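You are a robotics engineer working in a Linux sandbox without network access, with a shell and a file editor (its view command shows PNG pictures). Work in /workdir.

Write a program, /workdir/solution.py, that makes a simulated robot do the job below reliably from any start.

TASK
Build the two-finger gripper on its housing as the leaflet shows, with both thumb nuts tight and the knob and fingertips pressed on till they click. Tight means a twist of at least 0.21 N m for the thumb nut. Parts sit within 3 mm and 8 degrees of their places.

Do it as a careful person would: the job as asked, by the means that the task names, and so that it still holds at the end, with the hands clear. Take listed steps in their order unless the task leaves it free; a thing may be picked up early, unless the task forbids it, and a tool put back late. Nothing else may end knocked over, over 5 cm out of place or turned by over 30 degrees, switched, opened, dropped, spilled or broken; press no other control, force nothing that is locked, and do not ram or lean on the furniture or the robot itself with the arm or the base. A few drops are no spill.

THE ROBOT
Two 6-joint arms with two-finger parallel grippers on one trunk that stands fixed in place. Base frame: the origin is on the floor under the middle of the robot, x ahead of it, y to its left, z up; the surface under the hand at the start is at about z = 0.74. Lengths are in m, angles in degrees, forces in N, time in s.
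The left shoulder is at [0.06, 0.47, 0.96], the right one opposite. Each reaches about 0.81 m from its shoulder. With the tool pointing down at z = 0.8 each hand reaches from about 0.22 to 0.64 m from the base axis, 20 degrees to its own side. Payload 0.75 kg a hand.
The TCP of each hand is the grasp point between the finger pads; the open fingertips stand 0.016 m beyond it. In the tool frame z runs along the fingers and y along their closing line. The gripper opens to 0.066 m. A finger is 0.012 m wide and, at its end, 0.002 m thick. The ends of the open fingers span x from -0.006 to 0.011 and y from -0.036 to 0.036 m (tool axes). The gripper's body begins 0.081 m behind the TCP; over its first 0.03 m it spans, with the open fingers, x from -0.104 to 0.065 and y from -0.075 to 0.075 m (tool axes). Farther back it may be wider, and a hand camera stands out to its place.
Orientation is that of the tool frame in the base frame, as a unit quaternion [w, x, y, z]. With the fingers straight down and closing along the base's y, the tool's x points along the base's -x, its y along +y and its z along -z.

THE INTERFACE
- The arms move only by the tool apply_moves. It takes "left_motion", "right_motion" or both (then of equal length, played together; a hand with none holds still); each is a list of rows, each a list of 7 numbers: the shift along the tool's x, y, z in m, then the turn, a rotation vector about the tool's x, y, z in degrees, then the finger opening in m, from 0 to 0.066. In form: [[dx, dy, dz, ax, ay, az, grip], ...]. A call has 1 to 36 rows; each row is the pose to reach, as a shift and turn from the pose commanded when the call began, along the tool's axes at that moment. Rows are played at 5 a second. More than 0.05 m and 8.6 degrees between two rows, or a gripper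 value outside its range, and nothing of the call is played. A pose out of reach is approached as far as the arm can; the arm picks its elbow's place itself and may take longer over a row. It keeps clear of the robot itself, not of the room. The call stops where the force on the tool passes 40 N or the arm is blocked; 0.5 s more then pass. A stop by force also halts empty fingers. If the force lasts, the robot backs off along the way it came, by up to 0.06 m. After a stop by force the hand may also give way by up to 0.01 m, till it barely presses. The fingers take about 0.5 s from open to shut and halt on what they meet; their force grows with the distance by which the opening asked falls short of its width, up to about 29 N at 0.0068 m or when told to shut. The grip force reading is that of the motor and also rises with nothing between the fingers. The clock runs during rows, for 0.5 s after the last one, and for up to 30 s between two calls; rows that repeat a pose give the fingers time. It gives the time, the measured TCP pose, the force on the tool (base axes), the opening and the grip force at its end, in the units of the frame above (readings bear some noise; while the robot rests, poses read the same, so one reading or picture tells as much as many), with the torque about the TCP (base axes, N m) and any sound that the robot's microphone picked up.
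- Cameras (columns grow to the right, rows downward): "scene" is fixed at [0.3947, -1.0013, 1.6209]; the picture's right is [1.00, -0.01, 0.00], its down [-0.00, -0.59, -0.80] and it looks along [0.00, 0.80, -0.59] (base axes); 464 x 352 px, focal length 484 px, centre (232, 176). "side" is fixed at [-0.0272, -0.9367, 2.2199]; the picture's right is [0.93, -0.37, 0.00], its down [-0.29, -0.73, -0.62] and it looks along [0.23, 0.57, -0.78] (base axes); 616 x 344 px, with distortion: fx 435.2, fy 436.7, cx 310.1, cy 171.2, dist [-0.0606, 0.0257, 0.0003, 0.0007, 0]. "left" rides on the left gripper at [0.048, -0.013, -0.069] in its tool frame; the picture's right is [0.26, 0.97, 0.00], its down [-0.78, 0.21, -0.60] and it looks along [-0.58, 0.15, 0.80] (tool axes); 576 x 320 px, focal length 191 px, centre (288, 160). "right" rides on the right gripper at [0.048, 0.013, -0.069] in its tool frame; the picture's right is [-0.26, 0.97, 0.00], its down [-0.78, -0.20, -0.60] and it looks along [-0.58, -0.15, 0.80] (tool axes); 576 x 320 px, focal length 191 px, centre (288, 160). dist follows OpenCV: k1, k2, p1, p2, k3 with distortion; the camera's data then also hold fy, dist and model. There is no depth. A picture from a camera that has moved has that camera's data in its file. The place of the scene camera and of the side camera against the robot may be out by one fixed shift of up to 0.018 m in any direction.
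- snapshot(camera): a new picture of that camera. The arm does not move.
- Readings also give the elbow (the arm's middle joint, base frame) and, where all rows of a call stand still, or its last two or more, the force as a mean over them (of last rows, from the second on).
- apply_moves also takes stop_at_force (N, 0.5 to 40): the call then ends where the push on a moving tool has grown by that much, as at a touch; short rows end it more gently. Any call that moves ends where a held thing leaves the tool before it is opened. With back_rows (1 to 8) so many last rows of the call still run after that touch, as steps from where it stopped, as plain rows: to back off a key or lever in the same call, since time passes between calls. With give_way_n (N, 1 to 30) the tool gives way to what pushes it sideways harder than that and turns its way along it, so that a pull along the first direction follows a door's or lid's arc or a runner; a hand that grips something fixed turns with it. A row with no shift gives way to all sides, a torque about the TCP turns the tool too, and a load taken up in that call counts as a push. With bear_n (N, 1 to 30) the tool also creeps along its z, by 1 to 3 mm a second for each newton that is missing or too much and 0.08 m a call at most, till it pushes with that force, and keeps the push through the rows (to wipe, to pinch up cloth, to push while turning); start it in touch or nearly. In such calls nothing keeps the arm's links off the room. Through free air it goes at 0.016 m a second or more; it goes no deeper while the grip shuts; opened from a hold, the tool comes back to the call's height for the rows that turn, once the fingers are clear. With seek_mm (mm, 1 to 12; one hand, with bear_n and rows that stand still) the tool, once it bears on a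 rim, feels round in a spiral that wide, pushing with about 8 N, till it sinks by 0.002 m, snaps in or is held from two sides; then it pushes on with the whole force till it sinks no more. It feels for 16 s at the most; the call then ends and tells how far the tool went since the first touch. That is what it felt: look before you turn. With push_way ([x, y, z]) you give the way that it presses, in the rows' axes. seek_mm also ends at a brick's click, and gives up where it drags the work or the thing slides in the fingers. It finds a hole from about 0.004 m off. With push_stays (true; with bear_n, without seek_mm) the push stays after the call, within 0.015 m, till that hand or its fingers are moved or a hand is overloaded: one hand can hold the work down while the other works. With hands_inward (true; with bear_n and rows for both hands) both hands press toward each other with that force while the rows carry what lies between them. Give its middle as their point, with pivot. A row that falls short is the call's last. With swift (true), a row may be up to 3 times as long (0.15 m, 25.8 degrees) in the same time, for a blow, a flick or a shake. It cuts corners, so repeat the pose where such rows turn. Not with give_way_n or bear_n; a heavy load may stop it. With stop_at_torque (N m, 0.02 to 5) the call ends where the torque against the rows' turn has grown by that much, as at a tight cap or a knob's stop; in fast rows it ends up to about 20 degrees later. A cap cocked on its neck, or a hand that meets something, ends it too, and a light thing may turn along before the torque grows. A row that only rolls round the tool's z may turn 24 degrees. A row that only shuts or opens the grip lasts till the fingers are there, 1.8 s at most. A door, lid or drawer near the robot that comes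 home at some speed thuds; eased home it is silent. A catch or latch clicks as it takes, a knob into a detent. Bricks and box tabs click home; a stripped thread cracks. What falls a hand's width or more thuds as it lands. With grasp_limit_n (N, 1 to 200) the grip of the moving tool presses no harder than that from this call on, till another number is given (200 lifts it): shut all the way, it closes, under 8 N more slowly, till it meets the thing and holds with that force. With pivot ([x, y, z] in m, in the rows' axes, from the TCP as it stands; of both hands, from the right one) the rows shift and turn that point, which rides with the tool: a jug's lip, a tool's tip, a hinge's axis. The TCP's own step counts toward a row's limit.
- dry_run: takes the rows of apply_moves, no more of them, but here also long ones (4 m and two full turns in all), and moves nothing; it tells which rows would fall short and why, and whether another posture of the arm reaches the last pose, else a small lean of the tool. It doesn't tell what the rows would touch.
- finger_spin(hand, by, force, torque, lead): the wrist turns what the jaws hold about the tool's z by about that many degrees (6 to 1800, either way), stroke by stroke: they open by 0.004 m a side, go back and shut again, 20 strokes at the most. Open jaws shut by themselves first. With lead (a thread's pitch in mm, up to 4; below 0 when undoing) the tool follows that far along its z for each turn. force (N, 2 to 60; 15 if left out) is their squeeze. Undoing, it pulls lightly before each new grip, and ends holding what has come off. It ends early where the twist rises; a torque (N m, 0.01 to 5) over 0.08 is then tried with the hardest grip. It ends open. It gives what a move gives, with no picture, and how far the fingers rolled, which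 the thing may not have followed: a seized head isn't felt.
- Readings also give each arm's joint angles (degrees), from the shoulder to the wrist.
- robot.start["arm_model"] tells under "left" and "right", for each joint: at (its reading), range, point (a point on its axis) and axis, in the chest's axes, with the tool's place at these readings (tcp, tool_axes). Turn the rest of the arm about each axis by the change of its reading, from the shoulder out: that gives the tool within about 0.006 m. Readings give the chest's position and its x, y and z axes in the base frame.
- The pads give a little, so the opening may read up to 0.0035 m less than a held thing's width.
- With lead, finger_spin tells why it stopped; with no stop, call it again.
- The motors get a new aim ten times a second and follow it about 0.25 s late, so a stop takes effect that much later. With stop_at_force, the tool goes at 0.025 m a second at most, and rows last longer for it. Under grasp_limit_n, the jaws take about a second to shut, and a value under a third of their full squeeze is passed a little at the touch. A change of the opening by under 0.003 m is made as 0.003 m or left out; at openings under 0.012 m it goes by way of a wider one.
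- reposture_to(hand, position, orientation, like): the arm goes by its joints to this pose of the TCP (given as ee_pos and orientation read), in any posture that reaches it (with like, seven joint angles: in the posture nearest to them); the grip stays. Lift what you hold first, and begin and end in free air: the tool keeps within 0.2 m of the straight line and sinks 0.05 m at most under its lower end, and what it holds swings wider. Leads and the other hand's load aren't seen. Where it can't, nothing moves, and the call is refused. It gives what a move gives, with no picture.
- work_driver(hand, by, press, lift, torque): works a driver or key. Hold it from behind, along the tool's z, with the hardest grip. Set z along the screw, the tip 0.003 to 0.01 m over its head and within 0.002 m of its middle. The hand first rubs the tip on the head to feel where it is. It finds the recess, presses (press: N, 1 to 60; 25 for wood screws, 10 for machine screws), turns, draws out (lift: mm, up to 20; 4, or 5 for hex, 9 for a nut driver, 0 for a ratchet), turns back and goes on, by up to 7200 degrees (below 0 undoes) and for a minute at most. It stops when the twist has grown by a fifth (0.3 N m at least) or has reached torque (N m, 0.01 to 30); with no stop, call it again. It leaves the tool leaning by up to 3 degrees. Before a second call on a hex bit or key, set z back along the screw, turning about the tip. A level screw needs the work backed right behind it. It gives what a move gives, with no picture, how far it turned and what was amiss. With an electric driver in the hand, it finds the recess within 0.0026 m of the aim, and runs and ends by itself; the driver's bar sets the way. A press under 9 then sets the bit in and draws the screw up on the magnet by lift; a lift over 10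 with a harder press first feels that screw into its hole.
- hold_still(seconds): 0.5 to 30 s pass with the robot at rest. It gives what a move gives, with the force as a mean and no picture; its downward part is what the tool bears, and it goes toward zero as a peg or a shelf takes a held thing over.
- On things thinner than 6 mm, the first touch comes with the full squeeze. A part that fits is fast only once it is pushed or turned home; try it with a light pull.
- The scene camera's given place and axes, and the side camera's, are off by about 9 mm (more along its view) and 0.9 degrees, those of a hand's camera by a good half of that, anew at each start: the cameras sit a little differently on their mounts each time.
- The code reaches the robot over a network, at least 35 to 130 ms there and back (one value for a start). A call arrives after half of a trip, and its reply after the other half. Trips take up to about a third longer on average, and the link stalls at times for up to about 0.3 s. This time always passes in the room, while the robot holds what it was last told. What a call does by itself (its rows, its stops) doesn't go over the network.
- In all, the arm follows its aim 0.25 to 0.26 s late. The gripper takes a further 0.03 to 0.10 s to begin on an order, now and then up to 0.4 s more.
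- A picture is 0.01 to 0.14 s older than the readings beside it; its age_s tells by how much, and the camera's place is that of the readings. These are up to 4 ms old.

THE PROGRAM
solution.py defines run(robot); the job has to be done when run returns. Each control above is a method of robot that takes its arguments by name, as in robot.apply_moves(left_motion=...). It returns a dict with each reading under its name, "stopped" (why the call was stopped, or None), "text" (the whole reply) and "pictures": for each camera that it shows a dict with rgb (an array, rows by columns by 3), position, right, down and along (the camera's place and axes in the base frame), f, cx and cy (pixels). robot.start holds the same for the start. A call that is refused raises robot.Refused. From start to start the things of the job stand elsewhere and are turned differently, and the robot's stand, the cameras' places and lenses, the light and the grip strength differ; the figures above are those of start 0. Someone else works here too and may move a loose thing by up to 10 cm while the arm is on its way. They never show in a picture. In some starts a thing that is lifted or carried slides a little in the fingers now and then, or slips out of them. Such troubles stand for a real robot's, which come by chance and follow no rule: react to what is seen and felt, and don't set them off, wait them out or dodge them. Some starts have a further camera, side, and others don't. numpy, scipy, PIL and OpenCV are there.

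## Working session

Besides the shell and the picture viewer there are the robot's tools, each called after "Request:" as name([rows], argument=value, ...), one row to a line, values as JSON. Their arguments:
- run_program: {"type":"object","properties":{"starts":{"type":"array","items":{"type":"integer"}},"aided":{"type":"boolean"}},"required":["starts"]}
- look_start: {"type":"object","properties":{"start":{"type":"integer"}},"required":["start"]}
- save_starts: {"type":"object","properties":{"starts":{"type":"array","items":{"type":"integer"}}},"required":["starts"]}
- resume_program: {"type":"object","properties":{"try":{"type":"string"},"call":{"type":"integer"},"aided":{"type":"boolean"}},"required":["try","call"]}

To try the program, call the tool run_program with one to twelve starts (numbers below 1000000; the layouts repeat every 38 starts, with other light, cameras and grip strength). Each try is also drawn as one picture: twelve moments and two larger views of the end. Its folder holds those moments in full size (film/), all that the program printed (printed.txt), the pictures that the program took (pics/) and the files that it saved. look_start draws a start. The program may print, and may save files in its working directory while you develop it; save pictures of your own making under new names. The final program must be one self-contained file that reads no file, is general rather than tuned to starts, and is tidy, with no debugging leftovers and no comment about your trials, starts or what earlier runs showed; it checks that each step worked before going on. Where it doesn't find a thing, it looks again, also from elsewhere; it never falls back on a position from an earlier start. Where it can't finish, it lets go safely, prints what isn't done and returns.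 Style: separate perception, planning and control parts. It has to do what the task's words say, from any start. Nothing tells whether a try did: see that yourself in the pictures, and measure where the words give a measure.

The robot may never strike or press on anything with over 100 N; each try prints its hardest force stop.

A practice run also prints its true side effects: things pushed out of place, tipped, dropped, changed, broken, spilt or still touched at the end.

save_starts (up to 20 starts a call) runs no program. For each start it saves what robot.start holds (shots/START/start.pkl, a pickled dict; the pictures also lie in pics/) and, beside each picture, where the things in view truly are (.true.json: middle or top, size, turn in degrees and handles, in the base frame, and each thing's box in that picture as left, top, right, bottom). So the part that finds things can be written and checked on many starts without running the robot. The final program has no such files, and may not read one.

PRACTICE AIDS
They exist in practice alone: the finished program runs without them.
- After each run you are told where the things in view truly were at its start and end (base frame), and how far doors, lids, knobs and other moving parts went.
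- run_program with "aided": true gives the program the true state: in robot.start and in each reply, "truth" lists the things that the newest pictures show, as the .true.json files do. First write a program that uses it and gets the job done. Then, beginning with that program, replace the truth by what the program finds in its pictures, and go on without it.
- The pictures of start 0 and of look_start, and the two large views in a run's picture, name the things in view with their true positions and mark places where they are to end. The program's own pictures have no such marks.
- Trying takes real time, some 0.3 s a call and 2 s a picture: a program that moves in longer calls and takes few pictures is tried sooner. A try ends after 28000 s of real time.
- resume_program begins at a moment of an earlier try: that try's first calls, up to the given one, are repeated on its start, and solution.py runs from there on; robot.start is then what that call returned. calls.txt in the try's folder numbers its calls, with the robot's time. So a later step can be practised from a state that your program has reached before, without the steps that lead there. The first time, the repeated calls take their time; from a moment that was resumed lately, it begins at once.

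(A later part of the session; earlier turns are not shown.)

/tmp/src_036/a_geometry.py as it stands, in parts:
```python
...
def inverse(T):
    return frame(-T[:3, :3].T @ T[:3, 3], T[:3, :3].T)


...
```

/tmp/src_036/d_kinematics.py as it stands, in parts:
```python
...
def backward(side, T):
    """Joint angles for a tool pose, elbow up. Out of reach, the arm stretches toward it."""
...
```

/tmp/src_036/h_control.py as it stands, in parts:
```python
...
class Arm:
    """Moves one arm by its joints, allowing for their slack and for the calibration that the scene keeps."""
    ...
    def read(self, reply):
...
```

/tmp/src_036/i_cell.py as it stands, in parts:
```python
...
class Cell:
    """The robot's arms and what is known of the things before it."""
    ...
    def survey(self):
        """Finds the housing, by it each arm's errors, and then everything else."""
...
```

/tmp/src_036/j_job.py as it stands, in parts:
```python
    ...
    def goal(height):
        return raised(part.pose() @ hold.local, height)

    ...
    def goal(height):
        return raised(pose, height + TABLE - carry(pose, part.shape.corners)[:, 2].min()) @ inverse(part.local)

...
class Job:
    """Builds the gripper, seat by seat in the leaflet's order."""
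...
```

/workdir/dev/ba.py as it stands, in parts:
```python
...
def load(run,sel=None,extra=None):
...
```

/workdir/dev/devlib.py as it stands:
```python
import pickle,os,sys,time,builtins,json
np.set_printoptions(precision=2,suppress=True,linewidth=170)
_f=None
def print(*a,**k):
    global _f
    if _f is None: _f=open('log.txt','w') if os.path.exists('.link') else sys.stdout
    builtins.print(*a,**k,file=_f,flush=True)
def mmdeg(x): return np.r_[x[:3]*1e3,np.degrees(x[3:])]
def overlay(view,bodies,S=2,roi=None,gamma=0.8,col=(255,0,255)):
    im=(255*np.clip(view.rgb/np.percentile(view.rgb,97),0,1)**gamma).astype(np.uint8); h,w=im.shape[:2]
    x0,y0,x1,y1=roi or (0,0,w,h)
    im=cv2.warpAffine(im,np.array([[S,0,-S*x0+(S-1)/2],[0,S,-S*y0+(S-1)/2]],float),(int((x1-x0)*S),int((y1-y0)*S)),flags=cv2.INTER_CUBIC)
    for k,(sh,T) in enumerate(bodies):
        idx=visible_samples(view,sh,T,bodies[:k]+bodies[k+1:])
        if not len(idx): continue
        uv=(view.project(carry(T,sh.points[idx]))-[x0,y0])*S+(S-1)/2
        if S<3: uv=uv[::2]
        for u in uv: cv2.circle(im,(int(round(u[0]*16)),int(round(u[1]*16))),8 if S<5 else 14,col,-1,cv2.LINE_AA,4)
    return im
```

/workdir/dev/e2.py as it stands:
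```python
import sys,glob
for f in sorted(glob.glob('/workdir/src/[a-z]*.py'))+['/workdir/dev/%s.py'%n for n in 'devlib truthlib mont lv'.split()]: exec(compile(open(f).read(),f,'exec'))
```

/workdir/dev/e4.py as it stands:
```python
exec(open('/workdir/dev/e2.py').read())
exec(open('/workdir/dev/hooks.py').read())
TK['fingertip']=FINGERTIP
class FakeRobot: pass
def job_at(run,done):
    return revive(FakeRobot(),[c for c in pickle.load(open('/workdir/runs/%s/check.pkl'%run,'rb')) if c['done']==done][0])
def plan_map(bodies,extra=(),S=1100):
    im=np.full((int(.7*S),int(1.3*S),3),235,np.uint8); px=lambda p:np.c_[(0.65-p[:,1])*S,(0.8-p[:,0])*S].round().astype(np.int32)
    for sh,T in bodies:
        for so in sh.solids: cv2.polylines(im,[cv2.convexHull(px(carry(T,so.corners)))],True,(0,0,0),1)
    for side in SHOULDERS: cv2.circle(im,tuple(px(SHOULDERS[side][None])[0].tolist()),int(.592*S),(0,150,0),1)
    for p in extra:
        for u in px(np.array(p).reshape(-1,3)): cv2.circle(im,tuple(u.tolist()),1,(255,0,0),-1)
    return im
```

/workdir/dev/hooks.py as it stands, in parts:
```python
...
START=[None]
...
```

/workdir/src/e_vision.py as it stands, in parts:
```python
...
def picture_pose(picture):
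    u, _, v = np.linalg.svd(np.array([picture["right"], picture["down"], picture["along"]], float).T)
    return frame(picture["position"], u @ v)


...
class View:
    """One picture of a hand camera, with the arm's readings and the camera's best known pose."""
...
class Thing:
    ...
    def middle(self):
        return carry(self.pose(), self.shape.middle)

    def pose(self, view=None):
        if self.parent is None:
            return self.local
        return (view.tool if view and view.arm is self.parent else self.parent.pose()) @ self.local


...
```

View /workdir/runs/036_start37/film.png

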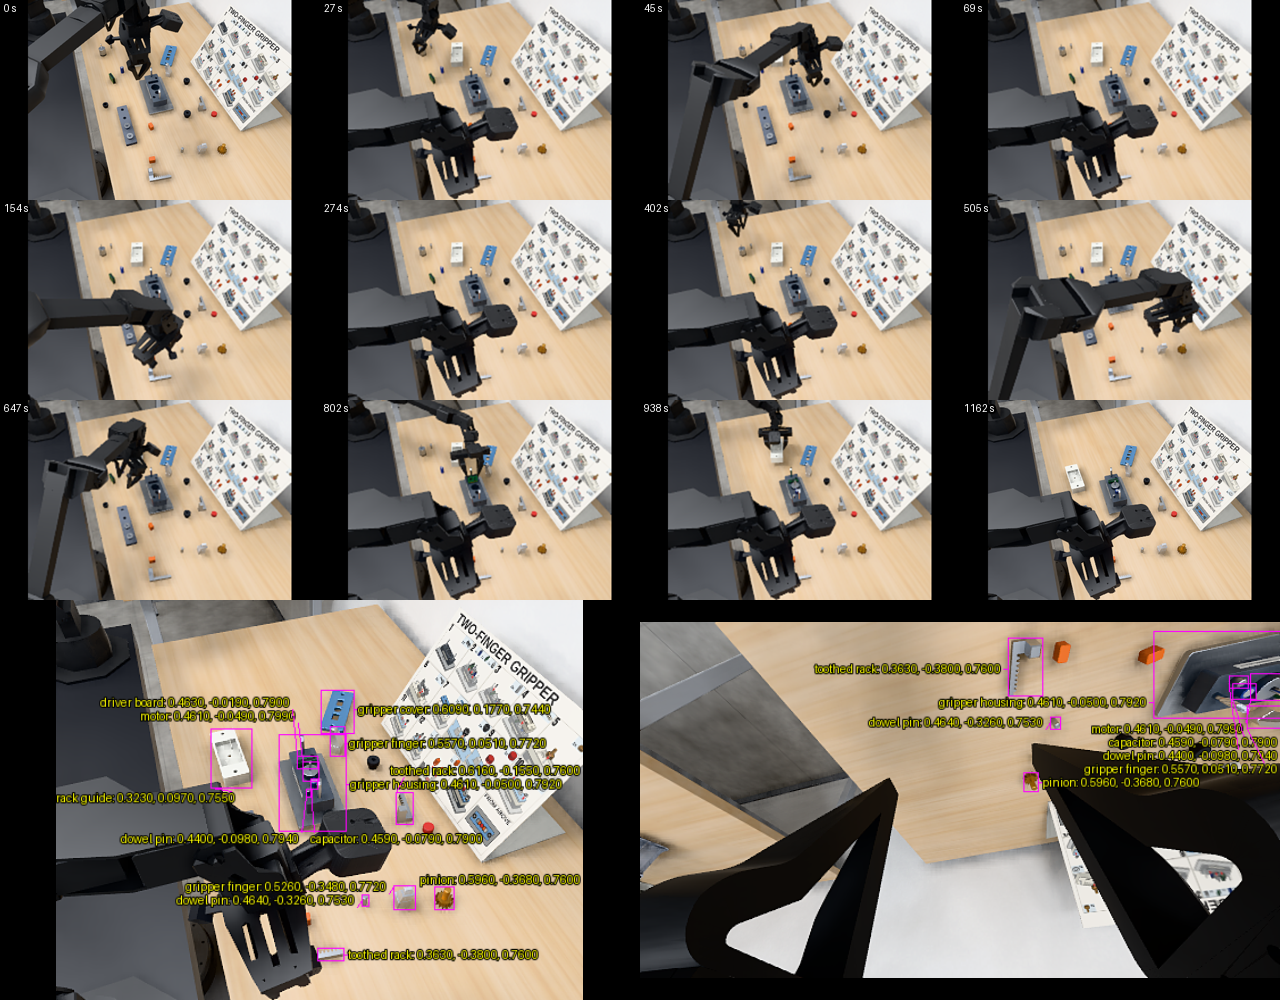

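```bash
cd /workdir; cat src/e_vision.py
```

```text
# ======================================================================================
# Perception: pictures and edges
# ======================================================================================

def picture_pose(picture):
    u, _, v = np.linalg.svd(np.array([picture["right"], picture["down"], picture["along"]], float).T)
    return frame(picture["position"], u @ v)


def packed(values):
    """A picture of values between -8 and 8, in a form that takes little room."""
    return (np.asarray(values, np.float32) * 4000).astype(np.int16)


def sample(image, pixels, border=cv2.BORDER_CONSTANT):
    """The values of a packed picture at these pixels."""
    return cv2.remap(image, pixels.astype(np.float32), None, cv2.INTER_LINEAR, borderMode=border) / np.float32(4000)


class View:
    """One picture of a hand camera, with the arm's readings and the camera's best known pose."""

    def __init__(self, picture, arm):
        self.arm, self.q, self.opening, self.read_pose = arm, arm.q.copy(), arm.opening, arm.read_pose
        self.rgb = np.asarray(picture["rgb"])[..., :3]
        self.size = np.array(self.rgb.shape[1::-1])
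        self.focal, self.centre = picture["f"], np.array([picture["cx"], picture["cy"]]) - 0.5
        white = max(float(np.percentile(self.rgb[::4, ::4].max(2), 85)), 40.0)
        self.tones = packed(cv2.GaussianBlur((self.rgb.astype(np.float32) * (0.9 / white)) ** 0.6, (0, 0), 0.6))
        self.refresh()

    def refresh(self, tool=None):
        self.tool = self.arm.corrected(self.q, self.read_pose) if tool is None else tool
        self.T = self.tool @ self.arm.mount
        self.eye = self.T[:3, 3]

    def project(self, points):
        P = (points - self.eye) @ self.T[:3, :3]
        return P[..., :2] / np.maximum(P[..., 2:], 1e-3) * self.focal + self.centre

    def contains(self, pixels, margin=3):
        return ((pixels > margin) & (pixels < self.size - 1 - margin)).all(-1)

    def rays(self, pixels):
        flat = (np.asarray(pixels, float) - self.centre) / self.focal
        return np.concatenate([flat, np.ones(flat.shape[:-1] + (1,))], -1) @ self.T[:3, :3].T

    def on_level(self, pixels, z):
        rays = self.rays(pixels)
        return self.eye + rays * ((z - self.eye[2]) / np.minimum(rays[..., 2:], -1e-3))

    def jaws(self):
        return [(JAW, self.tool @ about_z(0, (0, self.opening / 2, 0))),
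                (OTHER_JAW, self.tool @ about_z(0, (0, -self.opening / 2, 0)))]


def hidden_by(eye, points, bodies, grow):
    """Which points are hidden from the eye by one of the bodies, each a shape and its pose."""
    hidden = np.zeros(len(points), bool)
    if not len(points):
        return hidden
    ways = unit(points - eye)
    axis = unit(ways.mean(0))
    cone, far = np.arccos(np.clip((ways @ axis).min(), -1, 1)), np.linalg.norm(points - eye, axis=1).max()
    for shape, T in bodies:
        offset = carry(T, shape.middle) - eye
        distance, radius = np.linalg.norm(offset), shape.radius + grow
        if distance > radius and (distance - radius > far or np.arccos(np.clip(offset @ axis / distance, -1, 1))
                                  > cone + np.arcsin(radius / distance)):
            continue
        back, open_ = inverse(T), np.flatnonzero(~hidden)
        hidden[open_] = shape.hides(carry(back, eye), carry(back, points[open_]), grow)
    return hidden


def visible_samples(view, shape, T, bodies):
    """The edge samples of a shape that show in a view."""
    eye = carry(inverse(T), view.eye)
    chosen = np.flatnonzero(shape.outline(eye)[0] & shape.marked)
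    chosen = chosen[view.contains(view.project(carry(T, shape.points[chosen])))]
    chosen = chosen[~shape.hides(eye, shape.points[chosen])]
    return chosen[~hidden_by(view.eye, carry(T, shape.points[chosen]), bodies, 0.6 * MM)]


class Probe:
    """The picture's edges across each visible edge sample of a posed shape."""

    FAINT = 0.022

    def __init__(self, view, shape, T, chosen, reach):
        self.points = carry(T, shape.points[chosen])
        self.pixels = view.project(self.points)
        along = (view.project(self.points + 0.01 * shape.steps[chosen] @ T[:3, :3].T) - self.pixels) * 100
        self.weights = np.minimum(np.linalg.norm(along, axis=1) / 2.5, 1)
        along = unit(along)
        self.across = np.c_[-along[:, 1], along[:, 0]]
        P = (self.points - view.eye) @ view.T[:3, :3]
        slope = np.c_[self.across, -(self.across * P[:, :2]).sum(1) / P[:, 2]] * (view.focal / P[:, 2:])
        self.slope = slope @ view.T[:3, :3].T
        offsets = np.arange(-reach - 1, reach + 1.01, 0.5)
        lines = self.pixels[:, None] + self.across[:, None] * offsets[:, None]
        profile = sum(sample(view.tones, lines + k * along[:, None], cv2.BORDER_REPLICATE) for k in (-0.8, 0, 0.8)) / 3
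        change = np.linalg.norm(profile[:, 2:] - profile[:, :-2], axis=2)
        before, at, after = change[:, :-2], change[:, 1:-1], change[:, 2:]
        peaks = np.where((at > before) & (at >= after), at, 0)
        best = np.argsort(-peaks, 1)[:, :4]
        before, at, after, peaks = (np.take_along_axis(a, best, 1) for a in (before, at, after, peaks))
        self.found = offsets[2:-2][best] + (peaks > 0) * 0.25 * (before - after) / np.minimum(before - 2 * at + after, -1e-9)
        self.strength = peaks ** 2 / (peaks ** 2 + self.FAINT ** 2) * np.minimum(1, 1.5 * peaks / (peaks[:, :1] + 1e-6))

    def rates(self, centre):
        """Pixels that each sample moves across its edge for a twist of the shape about centre."""
        return np.c_[self.slope, cross(self.points - centre, self.slope)]

    def match(self, shift, sigma):
        """For samples moved by shift: where their edges lie, and how far that is trusted."""
        likely = self.strength * np.exp(-0.5 * ((self.found - shift[:, None]) / sigma) ** 2)
        total = likely.sum(1)
        return ((likely * self.found).sum(1) / (total + 1e-9),
                self.weights * (self.strength * likely).sum(1) / (total + 0.15))


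# ======================================================================================
# Perception: one filter for the arms' calibration and the poses of all things
# ======================================================================================

def spread(shift, angle):
    """Six standard deviations from mm and degrees, each one number or three."""
    return np.r_[np.ones(3) * shift * MM, np.ones(3) * np.radians(angle)]


def twist_map(R, origin, centre):
    """Turns a twist about origin in the axes R into a twist about centre in the base frame."""
    M = np.zeros((6, 6))
    M[:3, :3] = M[3:, 3:] = R
    M[:3, 3:] = cross(R.T, centre - origin).T
    return M


# The quality of a fit that is good enough to go by, and of one that leaves no doubt.
FAIR, SURE = 0.47, 0.64


class Thing:
    """A part or fixture. Its pose is kept against its parent: the table (None), an arm or another thing."""

    def __init__(self, kind, slot):
        self.kind, self.shape, self.slot = kind, kind.shape, slot
        self.parent, self.local, self.lost = None, np.eye(4), True
        self.least, self.rim, self.narrowest = FAIR, 0.0, 0.0
        self.clicked, self.shaken, self.searches = False, False, 0

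    def gone(self):
        return self.lost or isinstance(self.parent, Thing) and self.parent.gone()

    def was_seen(self):
        return self.pose()[2, 3] > TABLE / 2

    def middle(self):
        return carry(self.pose(), self.shape.middle)

    def pose(self, view=None):
        if self.parent is None:
            return self.local
        return (view.tool if view and view.arm is self.parent else self.parent.pose()) @ self.local


class Fit:
    """How well a thing's edges agreed with a picture."""

    def __init__(self, seen=0.0, quality=0.0):
        self.seen, self.quality = seen, quality


class Scene:
    """Keeps the things' poses and the arms' calibration, with their joint covariance."""

    SCALES = ((40, 18.0), (24, 10.0), (14, 5.0), (7, 2.5), (4, 1.2), (3, 0.8))
    JOINT_DOUBT = np.radians([1.2, 1.0, 1.0, 2.5, 1.5, 2.5])
    JOINT_DRIFT = np.radians([0.01, 0.02, 0.03, 0.04, 0.04, 0.03])
    JOINT_FLEX = np.radians([0.07, 0.12, 0.16, 0.18, 0.2, 0.14])

    def __init__(self, arms):
        self.arms, self.things = arms, []
        self.fixtures, self.table = [(PLATFORM, frame(TABLE * UP))], None
        self.slots = {arm: np.arange(18).reshape(3, 6) + 18 * k for k, arm in enumerate(arms)}
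        self.P = np.diag(np.tile(np.r_[self.JOINT_DOUBT, self.JOINT_FLEX, spread(4.5, 0.6)], len(arms)) ** 2)
        self.last_posture = {arm: arm.q.copy() for arm in arms}

    def add(self, kind):
        """A new thing, lost until it is given a pose."""
        self.things.append(Thing(kind, np.arange(6) + len(self.P)))
        self.P = np.pad(self.P, (0, 6))
        return self.things[-1]

    def standing(self, but=()):
        """Shapes and poses of the things that no hand holds."""
        return [(t.shape, t.pose()) for t in self.things if not t.gone() and t not in but and t.parent not in self.arms]

    def put(self, thing, parent, local, doubt):
        """Sets a thing's pose anew."""
        thing.parent, thing.local, thing.lost = parent, local, False
        self.P[thing.slot], self.P[:, thing.slot] = 0, 0
        self.loosen(thing, doubt)

    def loosen(self, thing, doubt, about=None):
        """Allows for a thing having moved. The doubt may be given in another frame, placed in that of its parent."""
        about = frame(thing.local[:3, 3]) if about is None else about
        M = twist_map(about[:3, :3], about[:3, 3], thing.local[:3, 3]) * doubt
        self.P[np.ix_(thing.slot, thing.slot)] += M @ M.T

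    def hand_over(self, thing, parent):
        """Gives a thing another parent where it stands."""
        pose, base = thing.pose(), parent.pose() if parent else np.eye(4)
        F = np.eye(len(self.P))
        relative = self.motion(thing, pose[:3, 3]) - self.motion(parent, pose[:3, 3])
        F[thing.slot] = twist_map(base[:3, :3].T, 0 * UP, 0 * UP) @ relative
        self.P = F @ self.P @ F.T
        thing.parent, thing.local = parent, inverse(base) @ pose

    def with_load(self, thing):
        """A thing's shape together with that of the parts that it carries."""
        load = [solid.moved(t.local) for t in self.things if t.parent is thing for solid in t.shape.solids]
        return Shape(*thing.shape.solids, *load) if load else thing.shape

    def motion(self, body, centre, view=None):
        """The twist of a thing or an arm's tool about centre for each entry of the state."""
        M = np.zeros((6, len(self.P)))
        if isinstance(body, Thing):
            M = self.motion(body.parent, centre, view)
            pose = body.pose(view)
            M[:, body.slot] = twist_map(pose[:3, :3] @ body.local[:3, :3].T, pose[:3, 3], centre)
        elif body is not None:
            q = view.q if view and view.arm is body else body.q
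            M[:, self.slots[body][:2].ravel()] = np.tile(jacobian(body.side, q + body.offsets, centre), 2)
        return M

    def shift(self, x):
        for arm, (bias, flex, mount) in self.slots.items():
            arm.offsets, arm.flex = arm.offsets + np.degrees(x[bias] + x[flex]), arm.flex + np.degrees(x[flex])
            arm.mount = twisted(arm.mount, x[mount], arm.mount[:3, 3])
        for thing in self.things:
            thing.local = twisted(thing.local, x[thing.slot], thing.local[:3, 3])

    def _correct(self, A, error, doubt):
        gain = self.P @ A.T @ np.linalg.inv(A @ self.P @ A.T + np.diag(doubt ** 2))
        self.shift(gain @ error)
        self.P = self.P - gain @ A @ self.P
        self.P = (self.P + self.P.T) / 2

    def sight(self, thing, pose, view):
        """Stands a thing on the table where a view shows it, as unsure of that as of the camera's pose."""
        yaw = 4 if thing.kind.period or 45 < tilt_of(pose) < 135 else 0.01
        self.put(thing, None, pose, spread([30, 30, 0.05], [0.02, 0.02, 3 * yaw]))
        self.align(thing, pose, view, spread(2, yaw))

    def align(self, thing, pose, view, doubt):
        """Takes in that a view shows a thing at that place on the table, and turned that way."""
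        centre, level = thing.pose()[:3, 3], [0, 1, 5]
        A = self.motion(thing, centre) - self.motion(view.arm, centre, view)
        self._correct(A[level], twist_between(thing.pose(), pose, centre)[level], doubt[level])

    def bodies(self, view, but=None):
        return [(t.shape, t.pose(view)) for t in self.things if t is not but and not t.gone()] + view.jaws()

    def _model(self, view, targets):
        """For the targets' twists against the camera: their poses, Jacobian and what the state leaves unexplained."""
        poses = [target.pose(view) if isinstance(target, Thing) else view.jaws()[target][1] for target in targets]
        shapes = [target.shape if isinstance(target, Thing) else view.jaws()[target][0] for target in targets]
        A, wobble, noise, centres = [], [], np.zeros((6 * len(targets),) * 2), []
        for k, (target, shape, pose) in enumerate(zip(targets, shapes, poses)):
            body = target if isinstance(target, Thing) else view.arm
            centre = carry(pose, shape.middle)
            camera = self.motion(view.arm, centre, view)
            camera[:, self.slots[view.arm][2]] = twist_map(view.tool[:3, :3], view.eye, centre)
            A.append(self.motion(body, centre, view) - camera)
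            rides = body is view.arm or body.parent is view.arm
            wobble.append(twist_map(np.eye(3), view.tool[:3, 3], centre) * spread(0.12, 0.04) * (not rides))
            distance, ray = np.linalg.norm(centre - view.eye), unit(centre - view.eye)
            blur = 0.25 * distance / view.focal + 0.05 * MM
            block = np.diag(np.repeat([blur, blur / shape.radius], 3) ** 2)
            block[:3, :3] += np.outer(ray, ray) * (1.2 * blur * distance / shape.radius) ** 2
            noise[6 * k:6 * k + 6, 6 * k:6 * k + 6] = block
            centres.append(centre)
        wobble = np.vstack(wobble)
        return shapes, poses, centres, np.vstack(A), noise + wobble @ wobble.T

    def _fit(self, view, targets):
        """Fits the targets from coarse to fine; moves the state and returns what it takes to finish or undo that."""
        moved, extra = np.zeros(len(self.P)), np.zeros((len(targets), 6))
        fits, probes = [Fit() for _ in targets], [None] * len(targets)
        scales = None
        while scales is None or scales:
            view.refresh()
            shapes, poses, centres, A, noise = self._model(view, targets)
            S = A @ self.P @ A.T + noise
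            if scales is None:
                doubts = [view.focal * np.sqrt(np.trace(S[6 * k:6 * k + 3, 6 * k:6 * k + 3]) / 3 + np.trace(
                    S[6 * k + 3:6 * k + 6, 6 * k + 3:6 * k + 6]) * shapes[k].radius ** 2 / 12) / np.linalg.norm(c - view.eye)
                    for k, c in enumerate(centres)]
                scales = [s for s in self.SCALES if s[1] <= max(1.6 * max(doubts), 1.3)] + [self.SCALES[-1]]
            reach, sigma = scales.pop(0)
            rates = []
            for k, target in enumerate(targets):
                pose, probes[k] = twisted(poses[k], extra[k], centres[k]), None
                if sigma <= max(2.5 * doubts[k], 2.5):
                    others = [b for b in self.bodies(view, target) if b[0] is not shapes[k] or isinstance(target, Thing)]
                    chosen = visible_samples(view, shapes[k], pose, others)
                    if len(chosen) >= 6:
                        stride = 2 if sigma > 2 and len(chosen) > 150 else 1
                        probes[k] = Probe(view, shapes[k], pose, chosen[::stride], reach)
                rates.append(probes[k] and probes[k].rates(centres[k]))
            prior, r = np.linalg.inv(S), extra.copy()
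            for _ in range(6):
                H, b = prior.copy(), -prior @ A @ moved
                for k, (probe, J) in enumerate(zip(probes, rates)):
                    if probe:
                        found, weight = probe.match(J @ (r[k] - extra[k]), sigma)
                        fits[k] = Fit(probe.weights.sum(), weight.sum() / probe.weights.sum())
                        weighted = J.T * (weight * 0.35 / sigma ** 2)
                        H[6 * k:6 * k + 6, 6 * k:6 * k + 6] += weighted @ J
                        b[6 * k:6 * k + 6] += weighted @ (found + J @ extra[k])
                    else:
                        fits[k] = Fit()
                r = np.linalg.solve(H, b).reshape(-1, 6)
            pull = prior @ (r.ravel() + A @ moved)
            step = self.P @ A.T @ pull - moved
            self.shift(step)
            moved, extra = moved + step, (noise @ pull).reshape(-1, 6)
        gain = self.P @ A.T
        return fits, self.P - gain @ (prior - prior @ np.linalg.solve(H, prior)) @ gain.T

    def state(self):
        return ([(a.offsets, a.flex, a.mount) for a in self.arms], [(t.parent, t.local, t.lost) for t in self.things],
                self.P.copy(), dict(self.last_posture))

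    def restore(self, state):
        for arm, calibration in zip(self.arms, state[0]):
            arm.offsets, arm.flex, arm.mount = calibration
        for thing, (parent, local, lost) in zip(self.things, state[1]):
            thing.parent, thing.local, thing.lost = parent, local, lost
        self.P, self.last_posture = state[2].copy(), dict(state[3])

    def in_view(self, view, within):
        near = [t for t in self.things if not t.gone() and t.parent not in [a for a in self.arms if a is not view.arm]]
        middles = [carry(t.pose(view), t.shape.middle) for t in near]
        return [t for t, m in zip(near, middles) if np.linalg.norm(m - view.eye) < within + 2 * t.shape.radius
                and view.contains(view.project(m), -view.focal * t.shape.radius / np.linalg.norm(m - view.eye))]

    def follow(self, arm, q):
        """Lets what was learnt of an arm's flex in one posture fade on the way to another."""
        if q is self.last_posture[arm]:
            return
        travel = np.abs(q - self.last_posture[arm]).sum() + 1
        self.last_posture[arm] = q
        keep, (bias, flex, _) = np.exp(-travel / 50), self.slots[arm]
        arm.offsets, arm.flex = arm.offsets - (1 - keep) * arm.flex, keep * arm.flex
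        self.P[flex] *= keep
        self.P[:, flex] *= keep
        self.P[flex, flex] += (1 - keep ** 2) * self.JOINT_FLEX ** 2
        self.P[bias, bias] += self.JOINT_DRIFT ** 2 * travel / 60

    def try_pose(self, view, thing, local, doubt, about=None):
        """How a thing would fit a view if it began at another pose with more doubt, and the pose that it would end at."""
        before = self.state()
        thing.local = local
        self.loosen(thing, doubt, about)
        fit, local = self._fit(view, [0, 1, thing])[0][2], thing.local
        self.restore(before)
        view.refresh()
        return fit, local

    def track(self, view, part):
        """Follows a held part that has slid along the pads or swung between them, the more readily if it was shaken."""
        down = -view.tool[2, :3] * [1, 0, 1]
        pads = frame(PAD, turn([0, np.arctan2(down[0], down[2]), 0]))
        sinking, swinging = spread([0, 0, 2.5], 0), spread([1, 0.1, 2.5], [0.7, 6, 0.7])
        steady, local = self.try_pose(view, part, part.local, sinking, pads)
        if steady.seen < 10:
            return
        if steady.quality > part.least and abs((local - part.local)[:3, 3] @ down) > 1.2 * MM:
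            note('  SANK %.1f' % ((local - part.local)[:3, 3] @ down * 1e3)) #D
            self.loosen(part, sinking, pads)
        margin, caution, greed = (0.07, 0.35, 0.08) if part.shaken else (0.1, 1, 0)
        best, part.shaken = (steady.quality + margin, None), False
        for drop, swing in [(d, s) for d in (0, 5, -5, 10, -10) for s in (0, 14, -14, 28, -28)]:
            if best[0] > 0.78:
                break
            guess = twisted(local, np.r_[drop * MM * down, 0, np.radians(swing), 0], PAD)
            fit, slid = self.try_pose(view, part, guess, swinging, pads)
            twist, shown = twist_between(local, slid, PAD), fit.seen / steady.seen
            score = (fit.quality * min(shown / 0.7, 1) + greed * np.log(np.clip(shown, 0.5, 2))
                     - caution * (0.004 * np.linalg.norm(twist[:3]) / MM + 0.15 * abs(twist[4])))
            if score > best[0] and fit.quality > part.least:
                best = score, slid
        if best[1] is not None:
            note('  SLID %.2f %.2f' % (steady.quality, best[0]), mmdeg(twist_between(part.local, best[1], PAD))) #D
            part.local = best[1]
            self.loosen(part, swinging / 2, pads)

    def catch(self, view, thing):
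        """Widens the doubt about a thing, and about the arm, where a view shows it farther off than expected."""
        doubt = spread([2.5, 2.5, 0], [0, 0, 2 if thing.kind.period else 0])
        steady = self.try_pose(view, thing, thing.local, 0 * doubt)[0]
        if steady.seen and steady.quality < SURE:
            before, flex = self.state(), self.slots[view.arm][1]
            self.P[flex, flex] += (2 * self.JOINT_FLEX) ** 2
            self.loosen(thing, doubt)
            if self.try_pose(view, thing, thing.local, 0 * doubt)[0].quality < max(steady.quality + 0.08, thing.least):
                self.restore(before)
            else: #D
                note('  CAUGHT', thing.kind.name, '%.2f' % steady.quality) #D

    def observe(self, view, things=None):
        """Takes a picture in. Things that don't fit it are left as they were. Returns the fit of each."""
        self.follow(view.arm, view.q)
        view.refresh()
        targets = [0, 1] + list(self.in_view(view, 0.28) if things is None else things)
        before, results = self.state(), {}
        while targets:
            fits, P = self._fit(view, targets)
            results.update(zip(targets, fits))
            good = [t for t, fit in zip(targets, fits) if fit.quality >= getattr(t, "least", FAIR) or not fit.seen]
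            if len(good) == len(targets):
                self.P = (P + P.T) / 2
                break
            self.restore(before)
            targets = [t for t in good if results[t].seen]
        view.refresh()
        return results
```

```bash
cd /workdir; cat dev/rs.py; cat dev/t_plan.py; cat dev/pv2.py; grep -n "^def \|^class " dev/devlib.py; head -c 600 shots/37/pics/000_side.true.json
```

```text
exec(open('/workdir/dev/e4.py').read())
def replay_views(run,tags=('survey/build',),upto=None):
    r=FakeRobot(); r.start=pickle.load(open('/workdir/runs/%s/start.pkl'%run,'rb')); cell=Cell(r); V=[]
    with open('/workdir/runs/%s/log.pks'%run,'rb') as f:
        while True:
            l=pickle.load(f)
            if l['tag'] not in tags: break
            a=cell.arms[l['side']]; a.read(l['reply']); V.append(View(dict(l['pic'],rgb=cv2.imdecode(l['jpg'],1)),a))
    return cell,V
exec(open('/workdir/dev/e4.py').read())
note=lambda *a:None
POOL=np.array([t['centre'][:2] for s in range(28) for t in truth(s) if t['name'] in ('gripper finger','guide bush','pinion','toothed rack')])
def truth_job(s):
    rng=np.random.default_rng(s); s%=100
    job=job_at('026_start4',0); sc=job.scene; T=truth(s); sc.fixtures[1:]=[(LEAFLET,frame([0.68,0,TABLE]))]
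    for t in sc.things:
        if t.kind is not WASHER: t.lost=True
    W=[np.array(t['centre']) for t in T if t['name']=='thick washer']
    for t in T:
        k=TK[t['name']]
        if k is not WASHER:
            th=[x for x in sc.things if x.kind is k and x.lost][0]; sc.put(th,None,tpose(t),spread(0,0))
    W.sort(key=lambda w:-w[1]); d=unit(W[1]-W[0]); h=[x for x in sc.things if x.kind is HOLDER][0]
    sc.put(h,None,about_z(np.degrees(np.arctan2(d[1],d[0])),np.r_[(W[0]-d*0.0225)[:2],TABLE]),spread(0,0))
    for t in sc.things:
        if t.lost:
            ob=job.cell.obstacles()
            for k in rng.permutation(len(POOL)):
                if ob.level_distance(POOL[k:k+1])[0]>0.045: break
            sc.put(t,None,about_z(rng.uniform(0,360),np.r_[POOL[k],TABLE]),spread(0,0))
    return job
def simulate(job):
    c=job.cell; sc=c.scene; out=[]
    for seat in SEATS:
        for _ in range(8):
            parts=[t for t in sc.things if t.kind is seat.kind and not t.gone() and t not in job.placed.values()]
            if not parts: out.append('NOPART '+seat.kind.name); break
            try:
                early=job.shut_in(seat)
                if early: out.append('E')
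                part,plan,direct=(*early,False) if early else job.choose(seat,parts,seat.entry+16*MM)
            except Setback as e:
                out.append('DEAD:'+seat.kind.name); part=parts[0]; direct=True; plan=None
            if plan and (not direct and (early or plan.cost>5 or part.kind is not seat.kind) or plan.cost>12): out.append('%s%s %s%d%s%s c%.0f'%('' if direct else 'mv ',part.kind.name[-6:],plan.side[0],plan.hold.lean,'/%d/%d'%(plan.hold.cant,plan.hold.skew) if not plan.hold.exact else '','',plan.cost))
            if direct:
                sc.put(part,job.housing,seat.local,spread(0,0)); job.placed[seat]=part
                if seat.how=='screw':
                    st=plan_strokes(job.housing.pose()@frame(raised(seat.local,seat.release)[:3,3]),c.obstacles([part]))
                    out+=['NOSTROKES'] if st is None else ['N%s%d:%d'%(st.side[0],st.lean,np.ptp(st.headings))] if st.lean else []
                break
            sc.put(part,None,plan.goal,spread(0,0))
        else: out.append('LOOP')
    return out
if __name__=='__main__':
  for r in sys.argv[1:]:
    t0=time.time(); o=simulate(truth_job(int(r)) if r.isdigit() else job_at(r,0)); print(r,'%.0fs'%(time.time()-t0),'; '.join(o))
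# pv2.py "[(run,idx),...]" cols S roi over
exec(open('/workdir/dev/e2.py').read())
a=sys.argv; items=eval(a[1]); cols=int(a[2]); S=float(a[3]); roi=eval(a[4]); over=eval(a[5]) if len(a)>5 else True
ims=[];lab=[];C={}
for r,i in items:
    if r not in C: C[r]=loadlog(r)
    for o in ([over] if over!=2 else [False,True]): ims.append(show(C[r][i],S,roi,o)); lab.append('%s %d %s'%(r,i,C[r][i]['tag']))
mont(ims,cols,labels=lab)
4:def print(*a,**k):
8:def mmdeg(x): return np.r_[x[:3]*1e3,np.degrees(x[3:])]
9:def overlay(view,bodies,S=2,roi=None,gamma=0.8,col=(255,0,255)):
{"time_s": 0.0, "things": [{"name": "gripper housing", "centre": [0.461, -0.05, 0.792], "size": [0.19, 0.1, 0.104], "yaw": -94.0, "tilt": 0, "foot_top_z": [0.74, 0.844], "box": [263, 139, 316, 215]}, {"name": "motor", "centre": [0.306, 0.299, 0.772], "size": [0.032, 0.032, 0.063], "yaw": -155.0, "tilt": 0, "foot_top_z": [0.74, 0.803], "box": [398, 264, 417, 286]}, {"name": "driver board", "centre": [0.311, 0.098, 0.756], "size": [0.012, 0.04, 0.033], "yaw": -167.0, "tilt": 0, "foot_top_z": [0.74, 0.773], "box": [357, 197, 372, 217]}, {"name": "capacitor", "centre": [0.365, 0.139, 0.756], "size
```

```bash
cd /workdir; cat dev/e4.py | head -30; sed -n 1,200p dev/e2.py | head -40; cat > dev/rp.py <<'E'
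# offline replay of a run's survey from its saved pictures: rp.py RUN START
exec(open('/workdir/dev/e4.py').read())
import glob,json
def setup(run,start):
    r=FakeRobot(); r.start=pickle.load(open('/workdir/shots/%d/start.pkl'%start,'rb')); job=Job(Cell(r)); cell=job.cell
    pics=[f for f in sorted(glob.glob('/workdir/runs/%s/pics/*.json'%run),key=lambda f:int(f.split('/')[-1].split('_')[0])) if not f.split('/')[-1].startswith('000')]
    m0={s:a.mount.copy() for s,a in cell.arms.items()}; goal={}
    def travel(self,arm,g,opening=None): goal[arm.side]=g; self.parked.discard(arm)
    def look(arm):
        f=pics.pop(0); p=json.load(open(f)); side=f.split('_')[-1][:-5]; assert side==arm.side,('diverged',f)
        p['rgb']=cv2.imread(f[:-5]+'.png')[...,::-1]; arm.read_pose=picture_pose(p)@inverse(m0[side]); arm.q=backward(side,arm.read_pose); arm.opening=0.066
        d=np.linalg.norm((arm.pose()-goal[side])[:3,3])
        if d>0.03: print('DIVERGED',f,d)
        v=View(p,arm); v.name=f.split('/')[-1]; VIEWS.append(v); return v
    Cell.travel=travel; Arm.look=look
    return job,pics
VIEWS=[]
record=lambda *a:None
note=lambda *a:builtins.print(*a,flush=True)
if __name__=='__main__':
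    job,pics=setup(sys.argv[1],int(sys.argv[2])); t0=time.time()
    try: job.cell.survey()
    except AssertionError as e: print(e)
    print('t',time.time()-t0,'next',pics[:1],job.scene.table)
    for t in job.scene.things: print(t.kind.name,t.lost,t.middle().round(3))
E
timeout 570 python3 dev/rp.py 036_start37 37 2>&1 | cut -c1-200
```

```text
exec(open('/workdir/dev/e2.py').read())
exec(open('/workdir/dev/hooks.py').read())
TK['fingertip']=FINGERTIP
class FakeRobot: pass
def job_at(run,done):
    return revive(FakeRobot(),[c for c in pickle.load(open('/workdir/runs/%s/check.pkl'%run,'rb')) if c['done']==done][0])
def plan_map(bodies,extra=(),S=1100):
    im=np.full((int(.7*S),int(1.3*S),3),235,np.uint8); px=lambda p:np.c_[(0.65-p[:,1])*S,(0.8-p[:,0])*S].round().astype(np.int32)
    for sh,T in bodies:
        for so in sh.solids: cv2.polylines(im,[cv2.convexHull(px(carry(T,so.corners)))],True,(0,0,0),1)
    for side in SHOULDERS: cv2.circle(im,tuple(px(SHOULDERS[side][None])[0].tolist()),int(.592*S),(0,150,0),1)
    for p in extra:
        for u in px(np.array(p).reshape(-1,3)): cv2.circle(im,tuple(u.tolist()),1,(255,0,0),-1)
    return im
import sys,glob
for f in sorted(glob.glob('/workdir/src/[a-z]*.py'))+['/workdir/dev/%s.py'%n for n in 'devlib truthlib mont lv'.split()]: exec(compile(open(f).read(),f,'exec'))
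  find pinion 31 e0.38 c0.45 [ 594.6  -366.44] 0 e0.08 c-0.02 [479.24  33.08]
  find rack 43 e0.36 c0.50 [ 360.51 -380.6 ] 43 e0.37 c0.50 [ 615.1  -153.65]
  find rack 43 e0.36 c0.50 [ 360.51 -380.6 ] 43 e0.37 c0.50 [ 615.1  -153.65]
  find finger 39 e0.37 c0.49 [555.93  52.41] 29 e0.31 c0.36 [ 524.97 -347.11]
  find finger 39 e0.37 c0.49 [555.93  52.41] 29 e0.31 c0.36 [ 524.97 -347.11]
  find dowel pin 10 e0.16 c0.62 [ 357.38 -389.98] 9 e0.27 c0.48 [318.1  316.98]
  again pinion 48 e0.37 c0.71 [ 595.37 -366.63] True
  again rack 72 e0.42 c0.73 [ 361.86 -379.65] True
  again rack 66 e0.40 c0.70 [ 615.87 -153.32] True
  again finger 55 e0.41 c0.48 [555.22  52.42] True
  again finger 39 e0.29 c0.49 [ 525.78 -346.86] True
  enter finger 0.42 0.28/149 0.42/148 0.43/163 0.67/95 0.68/55
  again finger 12 e0.47 c0.45 [484.59 292.35] True
  enter finger 0.25 0.27/148 0.20/132 0.26/147
('diverged', '/workdir/runs/036_start37/pics/132_right.json')
t 369.4088933467865 next ['/workdir/runs/036_start37/pics/134_right.json'] (np.float64(0.2160000000000001), 0.8, np.float64(-0.74), np.float64(0.6440000000000012))
housing False [ 0.46 -0.05  0.79]
cover False [0.61 0.18 0.74]
washer holder False [ 0.31 -0.15  0.75]
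washer False [ 0.31 -0.17  0.77]
washer False [ 0.31 -0.22  0.77]
rack guide False [0.46 0.23 0.75]
fingertip False [ 0.39 -0.2   0.75]
fingertip False [ 0.35 -0.32  0.75]
knob False [ 0.64 -0.22  0.75]
thumb nut False [ 0.61 -0.03  0.75]
thumb nut False [ 0.54 -0.19  0.75]
driver board False [0.31 0.1  0.76]
capacitor False [0.36 0.14 0.76]
pinion False [ 0.6  -0.37  0.76]
guide bush False [ 0.25 -0.04  0.75]
rack False [ 0.36 -0.38  0.76]
rack False [ 0.62 -0.15  0.76]
motor False [0.3  0.3  0.77]
finger False [0.56 0.05 0.77]
finger True [-0.    0.    0.03]
dowel pin False [0.35 0.34 0.75]
dowel pin True [0.   0.   0.01]
```

```bash
cd /workdir; cat dev/mont.py dev/truthlib.py; sed -n 9,30p dev/devlib.py; python3 - <<'E'
import json,glob,numpy as np,cv2
fs=[f for f in sorted(glob.glob('/workdir/runs/036_start37/pics/*.json')) if '000_' not in f]
P=np.array([0.464,-0.326,0.753]); ims=[]
for f in fs:
    p=json.load(open(f)); d=P-np.array(p['position']); c=np.array([d@p['right'],d@p['down'],d@p['along']])
    u=c[:2]/c[2]*p['f']+[p['cx'],p['cy']]
    if c[2]>0 and 10<u[0]<566 and 10<u[1]<310 and np.linalg.norm(d)<0.26:
        im=cv2.imread(f[:-5]+'.png'); im=cv2.copyMakeBorder(im,70,70,70,70,0); x,y=(u+70).astype(int)
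        t=cv2.resize(im[y-60:y+60,x-60:x+60],None,fx=2.5,fy=2.5,interpolation=cv2.INTER_CUBIC); cv2.putText(t,f.split('/')[-1][:-5]+' %.2f'%np.linalg.norm(d),(2,12),0,0.45,(0,0,255),1); ims.append(t)
ims=ims[:16]; ims+=[0*ims[0]]*(-len(ims)%4)
cv2.imwrite('/workdir/v/m.png',np.vstack([np.hstack(ims[i:i+4]) for i in range(0,len(ims),4)]))
E
```

```text
import sys,pickle,numpy as np,cv2
def mont(ims,cols,scale=1,out='v/m.png',labels=None):
    h=max(i.shape[0] for i in ims); w=max(i.shape[1] for i in ims)
    h=int(h*scale); w=int(w*scale)
    rows=(len(ims)+cols-1)//cols
    M=np.zeros((rows*h,cols*w,3),np.uint8)
    for k,im in enumerate(ims):
        im=np.ascontiguousarray(im)
        if scale!=1: im=cv2.resize(im,None,fx=scale,fy=scale,interpolation=cv2.INTER_CUBIC if scale>1 else cv2.INTER_AREA)[:h,:w].copy()
        else: im=im.copy()
        cv2.putText(im,str(labels[k] if labels else k),(3,14),0,0.5,(255,0,255),1)
        M[k//cols*h:k//cols*h+im.shape[0],k%cols*w:k%cols*w+im.shape[1]]=im
    cv2.imwrite(out,M[...,::-1])
if sys.argv[0].endswith('mont.py'):
    L=pickle.load(open(sys.argv[1]+'/log.pkl','rb'))
    idx=eval(sys.argv[2]) if len(sys.argv)>2 else range(len(L))
    mont([L[i]['pic']['rgb'] for i in idx],int(sys.argv[3]) if len(sys.argv)>3 else 3,float(sys.argv[4]) if len(sys.argv)>4 else 1,labels=[f"{i} {L[i]['tag']}" for i in idx])
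TK={'gripper housing':HOUSING,'motor':MOTOR,'driver board':BOARD,'capacitor':CAPACITOR,'rack guide':GUIDE,'gripper cover':COVER,'pinion':PINION,'guide bush':BUSH,'dowel pin':PIN,'toothed rack':RACK,'thick washer':WASHER,'gripper finger':FINGER,'pinion knob':KNOB,'thumb nut':NUT}
TOFF={RACK:(0,-7.6,0),FINGER:(2,0,0)}
def truth(start): return json.load(open(f'/workdir/shots/{start}/pics/000_scene.true.json'))['things']
def tpose(t): return about_z(t['yaw'],[t['centre'][0],t['centre'][1],t['foot_top_z'][0]])@frame(np.array(TOFF.get(TK[t['name']],(0,0,0)))*MM)
LEAF=Shape(Solid('white',rect(160,640,0,690,130),rect(10,640,270,765,130)),spacing=50)
def overlay(view,bodies,S=2,roi=None,gamma=0.8,col=(255,0,255)):
    im=(255*np.clip(view.rgb/np.percentile(view.rgb,97),0,1)**gamma).astype(np.uint8); h,w=im.shape[:2]
    x0,y0,x1,y1=roi or (0,0,w,h)
    im=cv2.warpAffine(im,np.array([[S,0,-S*x0+(S-1)/2],[0,S,-S*y0+(S-1)/2]],float),(int((x1-x0)*S),int((y1-y0)*S)),flags=cv2.INTER_CUBIC)
    for k,(sh,T) in enumerate(bodies):
        idx=visible_samples(view,sh,T,bodies[:k]+bodies[k+1:])
        if not len(idx): continue
        uv=(view.project(carry(T,sh.points[idx]))-[x0,y0])*S+(S-1)/2
        if S<3: uv=uv[::2]
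        for u in uv: cv2.circle(im,(int(round(u[0]*16)),int(round(u[1]*16))),8 if S<5 else 14,col,-1,cv2.LINE_AA,4)
    return im
```

View /workdir/v/m.png

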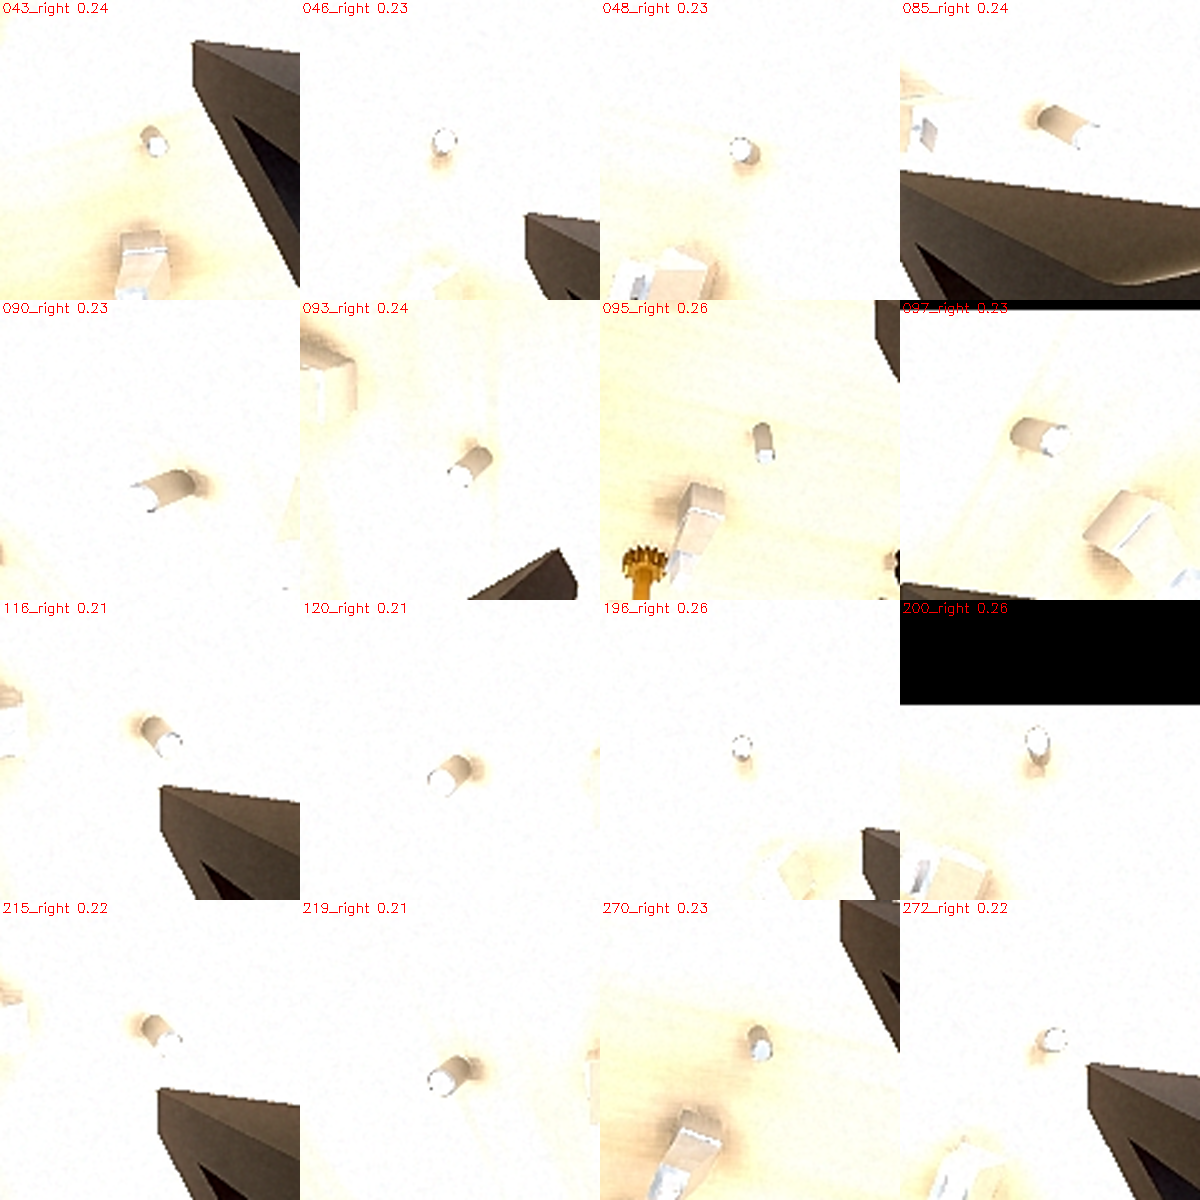

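```bash
cd /workdir; python3 - <<'E'
import json,glob,numpy as np,cv2
for d in sorted(glob.glob('/workdir/runs/03[56]_start*')):
    o=[]
    for side in ('left','right'):
        fs=[f for f in sorted(glob.glob(d+'/pics/*_%s.png'%side),key=lambda f:int(f.split('/')[-1].split('_')[0]))]
        fs=fs[::max(len(fs)//40,1)]
        s=np.array([[(im.min(2)>=250).mean(),(im[...,2]>=250).mean(),im.mean()] for im in (cv2.imread(f)[::3,::3] for f in fs)])
        o.append('%s n%3d allsat med %.2f max %.2f redsat %.2f mean %3.0f±%2.0f'%(side[0],len(fs),np.median(s[:,0]),s[:,0].max(),np.median(s[:,1]),s[:,2].mean(),s[:,2].std()))
    print(d[-12:],' | '.join(o))
fs=sorted(glob.glob('/workdir/runs/036_start37/pics/0*_right.png'))[1:25:2]
ims=[cv2.resize(cv2.imread(f),None,fx=.66,fy=.66,interpolation=cv2.INTER_AREA) for f in fs]
cv2.imwrite('/workdir/v/m.png',np.vstack([np.hstack(ims[i:i+3]) for i in range(0,12,3)]))
E
```

```text
/035_start26 l n 47 allsat med 0.00 max 0.08 redsat 0.00 mean 110±14 | r n 41 allsat med 0.00 max 0.01 redsat 0.00 mean 106±10
/035_start38 l n 46 allsat med 0.00 max 0.00 redsat 0.00 mean  97±15 | r n 47 allsat med 0.00 max 0.14 redsat 0.02 mean 127±11
/035_start43 l n 47 allsat med 0.00 max 0.04 redsat 0.00 mean 113±15 | r n 59 allsat med 0.00 max 0.04 redsat 0.01 mean 116±13
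/035_start47 l n 47 allsat med 0.00 max 0.09 redsat 0.00 mean 107±16 | r n 59 allsat med 0.00 max 0.07 redsat 0.00 mean 110±12
/035_start48 l n 50 allsat med 0.01 max 0.16 redsat 0.07 mean 123±14 | r n 63 allsat med 0.00 max 0.00 redsat 0.00 mean 104±15
/035_start49 l n 59 allsat med 0.00 max 0.00 redsat 0.00 mean 110±12 | r n 45 allsat med 0.00 max 0.10 redsat 0.00 mean 128±11
/035_start50 l n 35 allsat med 0.04 max 0.15 redsat 0.19 mean 141±13 | r n 43 allsat med 0.00 max 0.01 redsat 0.00 mean 116±11
/035_start51 l n 50 allsat med 0.00 max 0.09 redsat 0.01 mean 108±16 | r n 52 allsat med 0.00 max 0.01 redsat 0.00 mean 106±20
/035_start52 l n 44 allsat med 0.00 max 0.02 redsat 0.01 mean 119± 9 | r n 45 allsat med 0.00 max 0.00 redsat 0.00 mean 119±14
/035_start53 l n 43 allsat med 0.00 max 0.02 redsat 0.00 mean 106±17 | r n 46 allsat med 0.00 max 0.01 redsat 0.00 mean 108±14
/035_start54 l n 53 allsat med 0.00 max 0.09 redsat 0.00 mean 121±13 | r n 76 allsat med 0.00 max 0.03 redsat 0.00 mean 114±14
/035_start55 l n 46 allsat med 0.00 max 0.01 redsat 0.00 mean 118±14 | r n 42 allsat med 0.00 max 0.00 redsat 0.00 mean 119±14
/036_start28 l n 43 allsat med 0.00 max 0.01 redsat 0.00 mean 123±14 | r n 66 allsat med 0.00 max 0.01 redsat 0.00 mean 124±16
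/036_start29 l n 37 allsat med 0.00 max 0.00 redsat 0.00 mean 118±10 | r n 55 allsat med 0.00 max 0.06 redsat 0.00 mean 117±12
/036_start30 l n 47 allsat med 0.00 max 0.00 redsat 0.00 mean  96±12 | r n 52 allsat med 0.00 max 0.07 redsat 0.02 mean 116±14
/036_start31 l n 49 allsat med 0.00 max 0.01 redsat 0.00 mean 113±13 | r n 47 allsat med 0.00 max 0.00 redsat 0.00 mean 100±11
/036_start32 l n 45 allsat med 0.06 max 0.19 redsat 0.29 mean 139±16 | r n 44 allsat med 0.00 max 0.01 redsat 0.00 mean 130±13
/036_start33 l n 40 allsat med 0.00 max 0.04 redsat 0.01 mean 103±14 | r n 45 allsat med 0.00 max 0.01 redsat 0.00 mean 105±13
/036_start34 l n 44 allsat med 0.02 max 0.13 redsat 0.29 mean 136±16 | r n 43 allsat med 0.00 max 0.06 redsat 0.16 mean 123±16
/036_start35 l n 18 allsat med 0.00 max 0.01 redsat 0.00 mean 116±13 | r n 17 allsat med 0.00 max 0.00 redsat 0.00 mean  94±10
/036_start36 l n 58 allsat med 0.05 max 0.16 redsat 0.29 mean 131±18 | r n 49 allsat med 0.00 max 0.03 redsat 0.02 mean 117±14
/036_start37 l n 41 allsat med 0.01 max 0.11 redsat 0.08 mean 139±12 | r n 64 allsat med 0.25 max 0.51 redsat 0.57 mean 173±11
/036_start56 l n 43 allsat med 0.00 max 0.01 redsat 0.00 mean  93±15 | r n 41 allsat med 0.00 max 0.02 redsat 0.00 mean 111±13
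/036_start57 l n 42 allsat med 0.00 max 0.04 redsat 0.00 mean 122±13 | r n 59 allsat med 0.00 max 0.05 redsat 0.00 mean 116±11Traceback (most recent call last):
  File "<stdin>", line 12, in <module>
    return _nx.concatenate(arrs, 0, dtype=dtype, casting=casting)
           ~~~~~~~~~~~~~~~^^^^^^^^^^^^^^^^^^^^^^^^^^^^^^^^^^^^^^^
ValueError: all the input array dimensions except for the concatenation axis must match exactly, but along dimension 1, the array at index 0 has size 1140 and the array at index 3 has size 760
```

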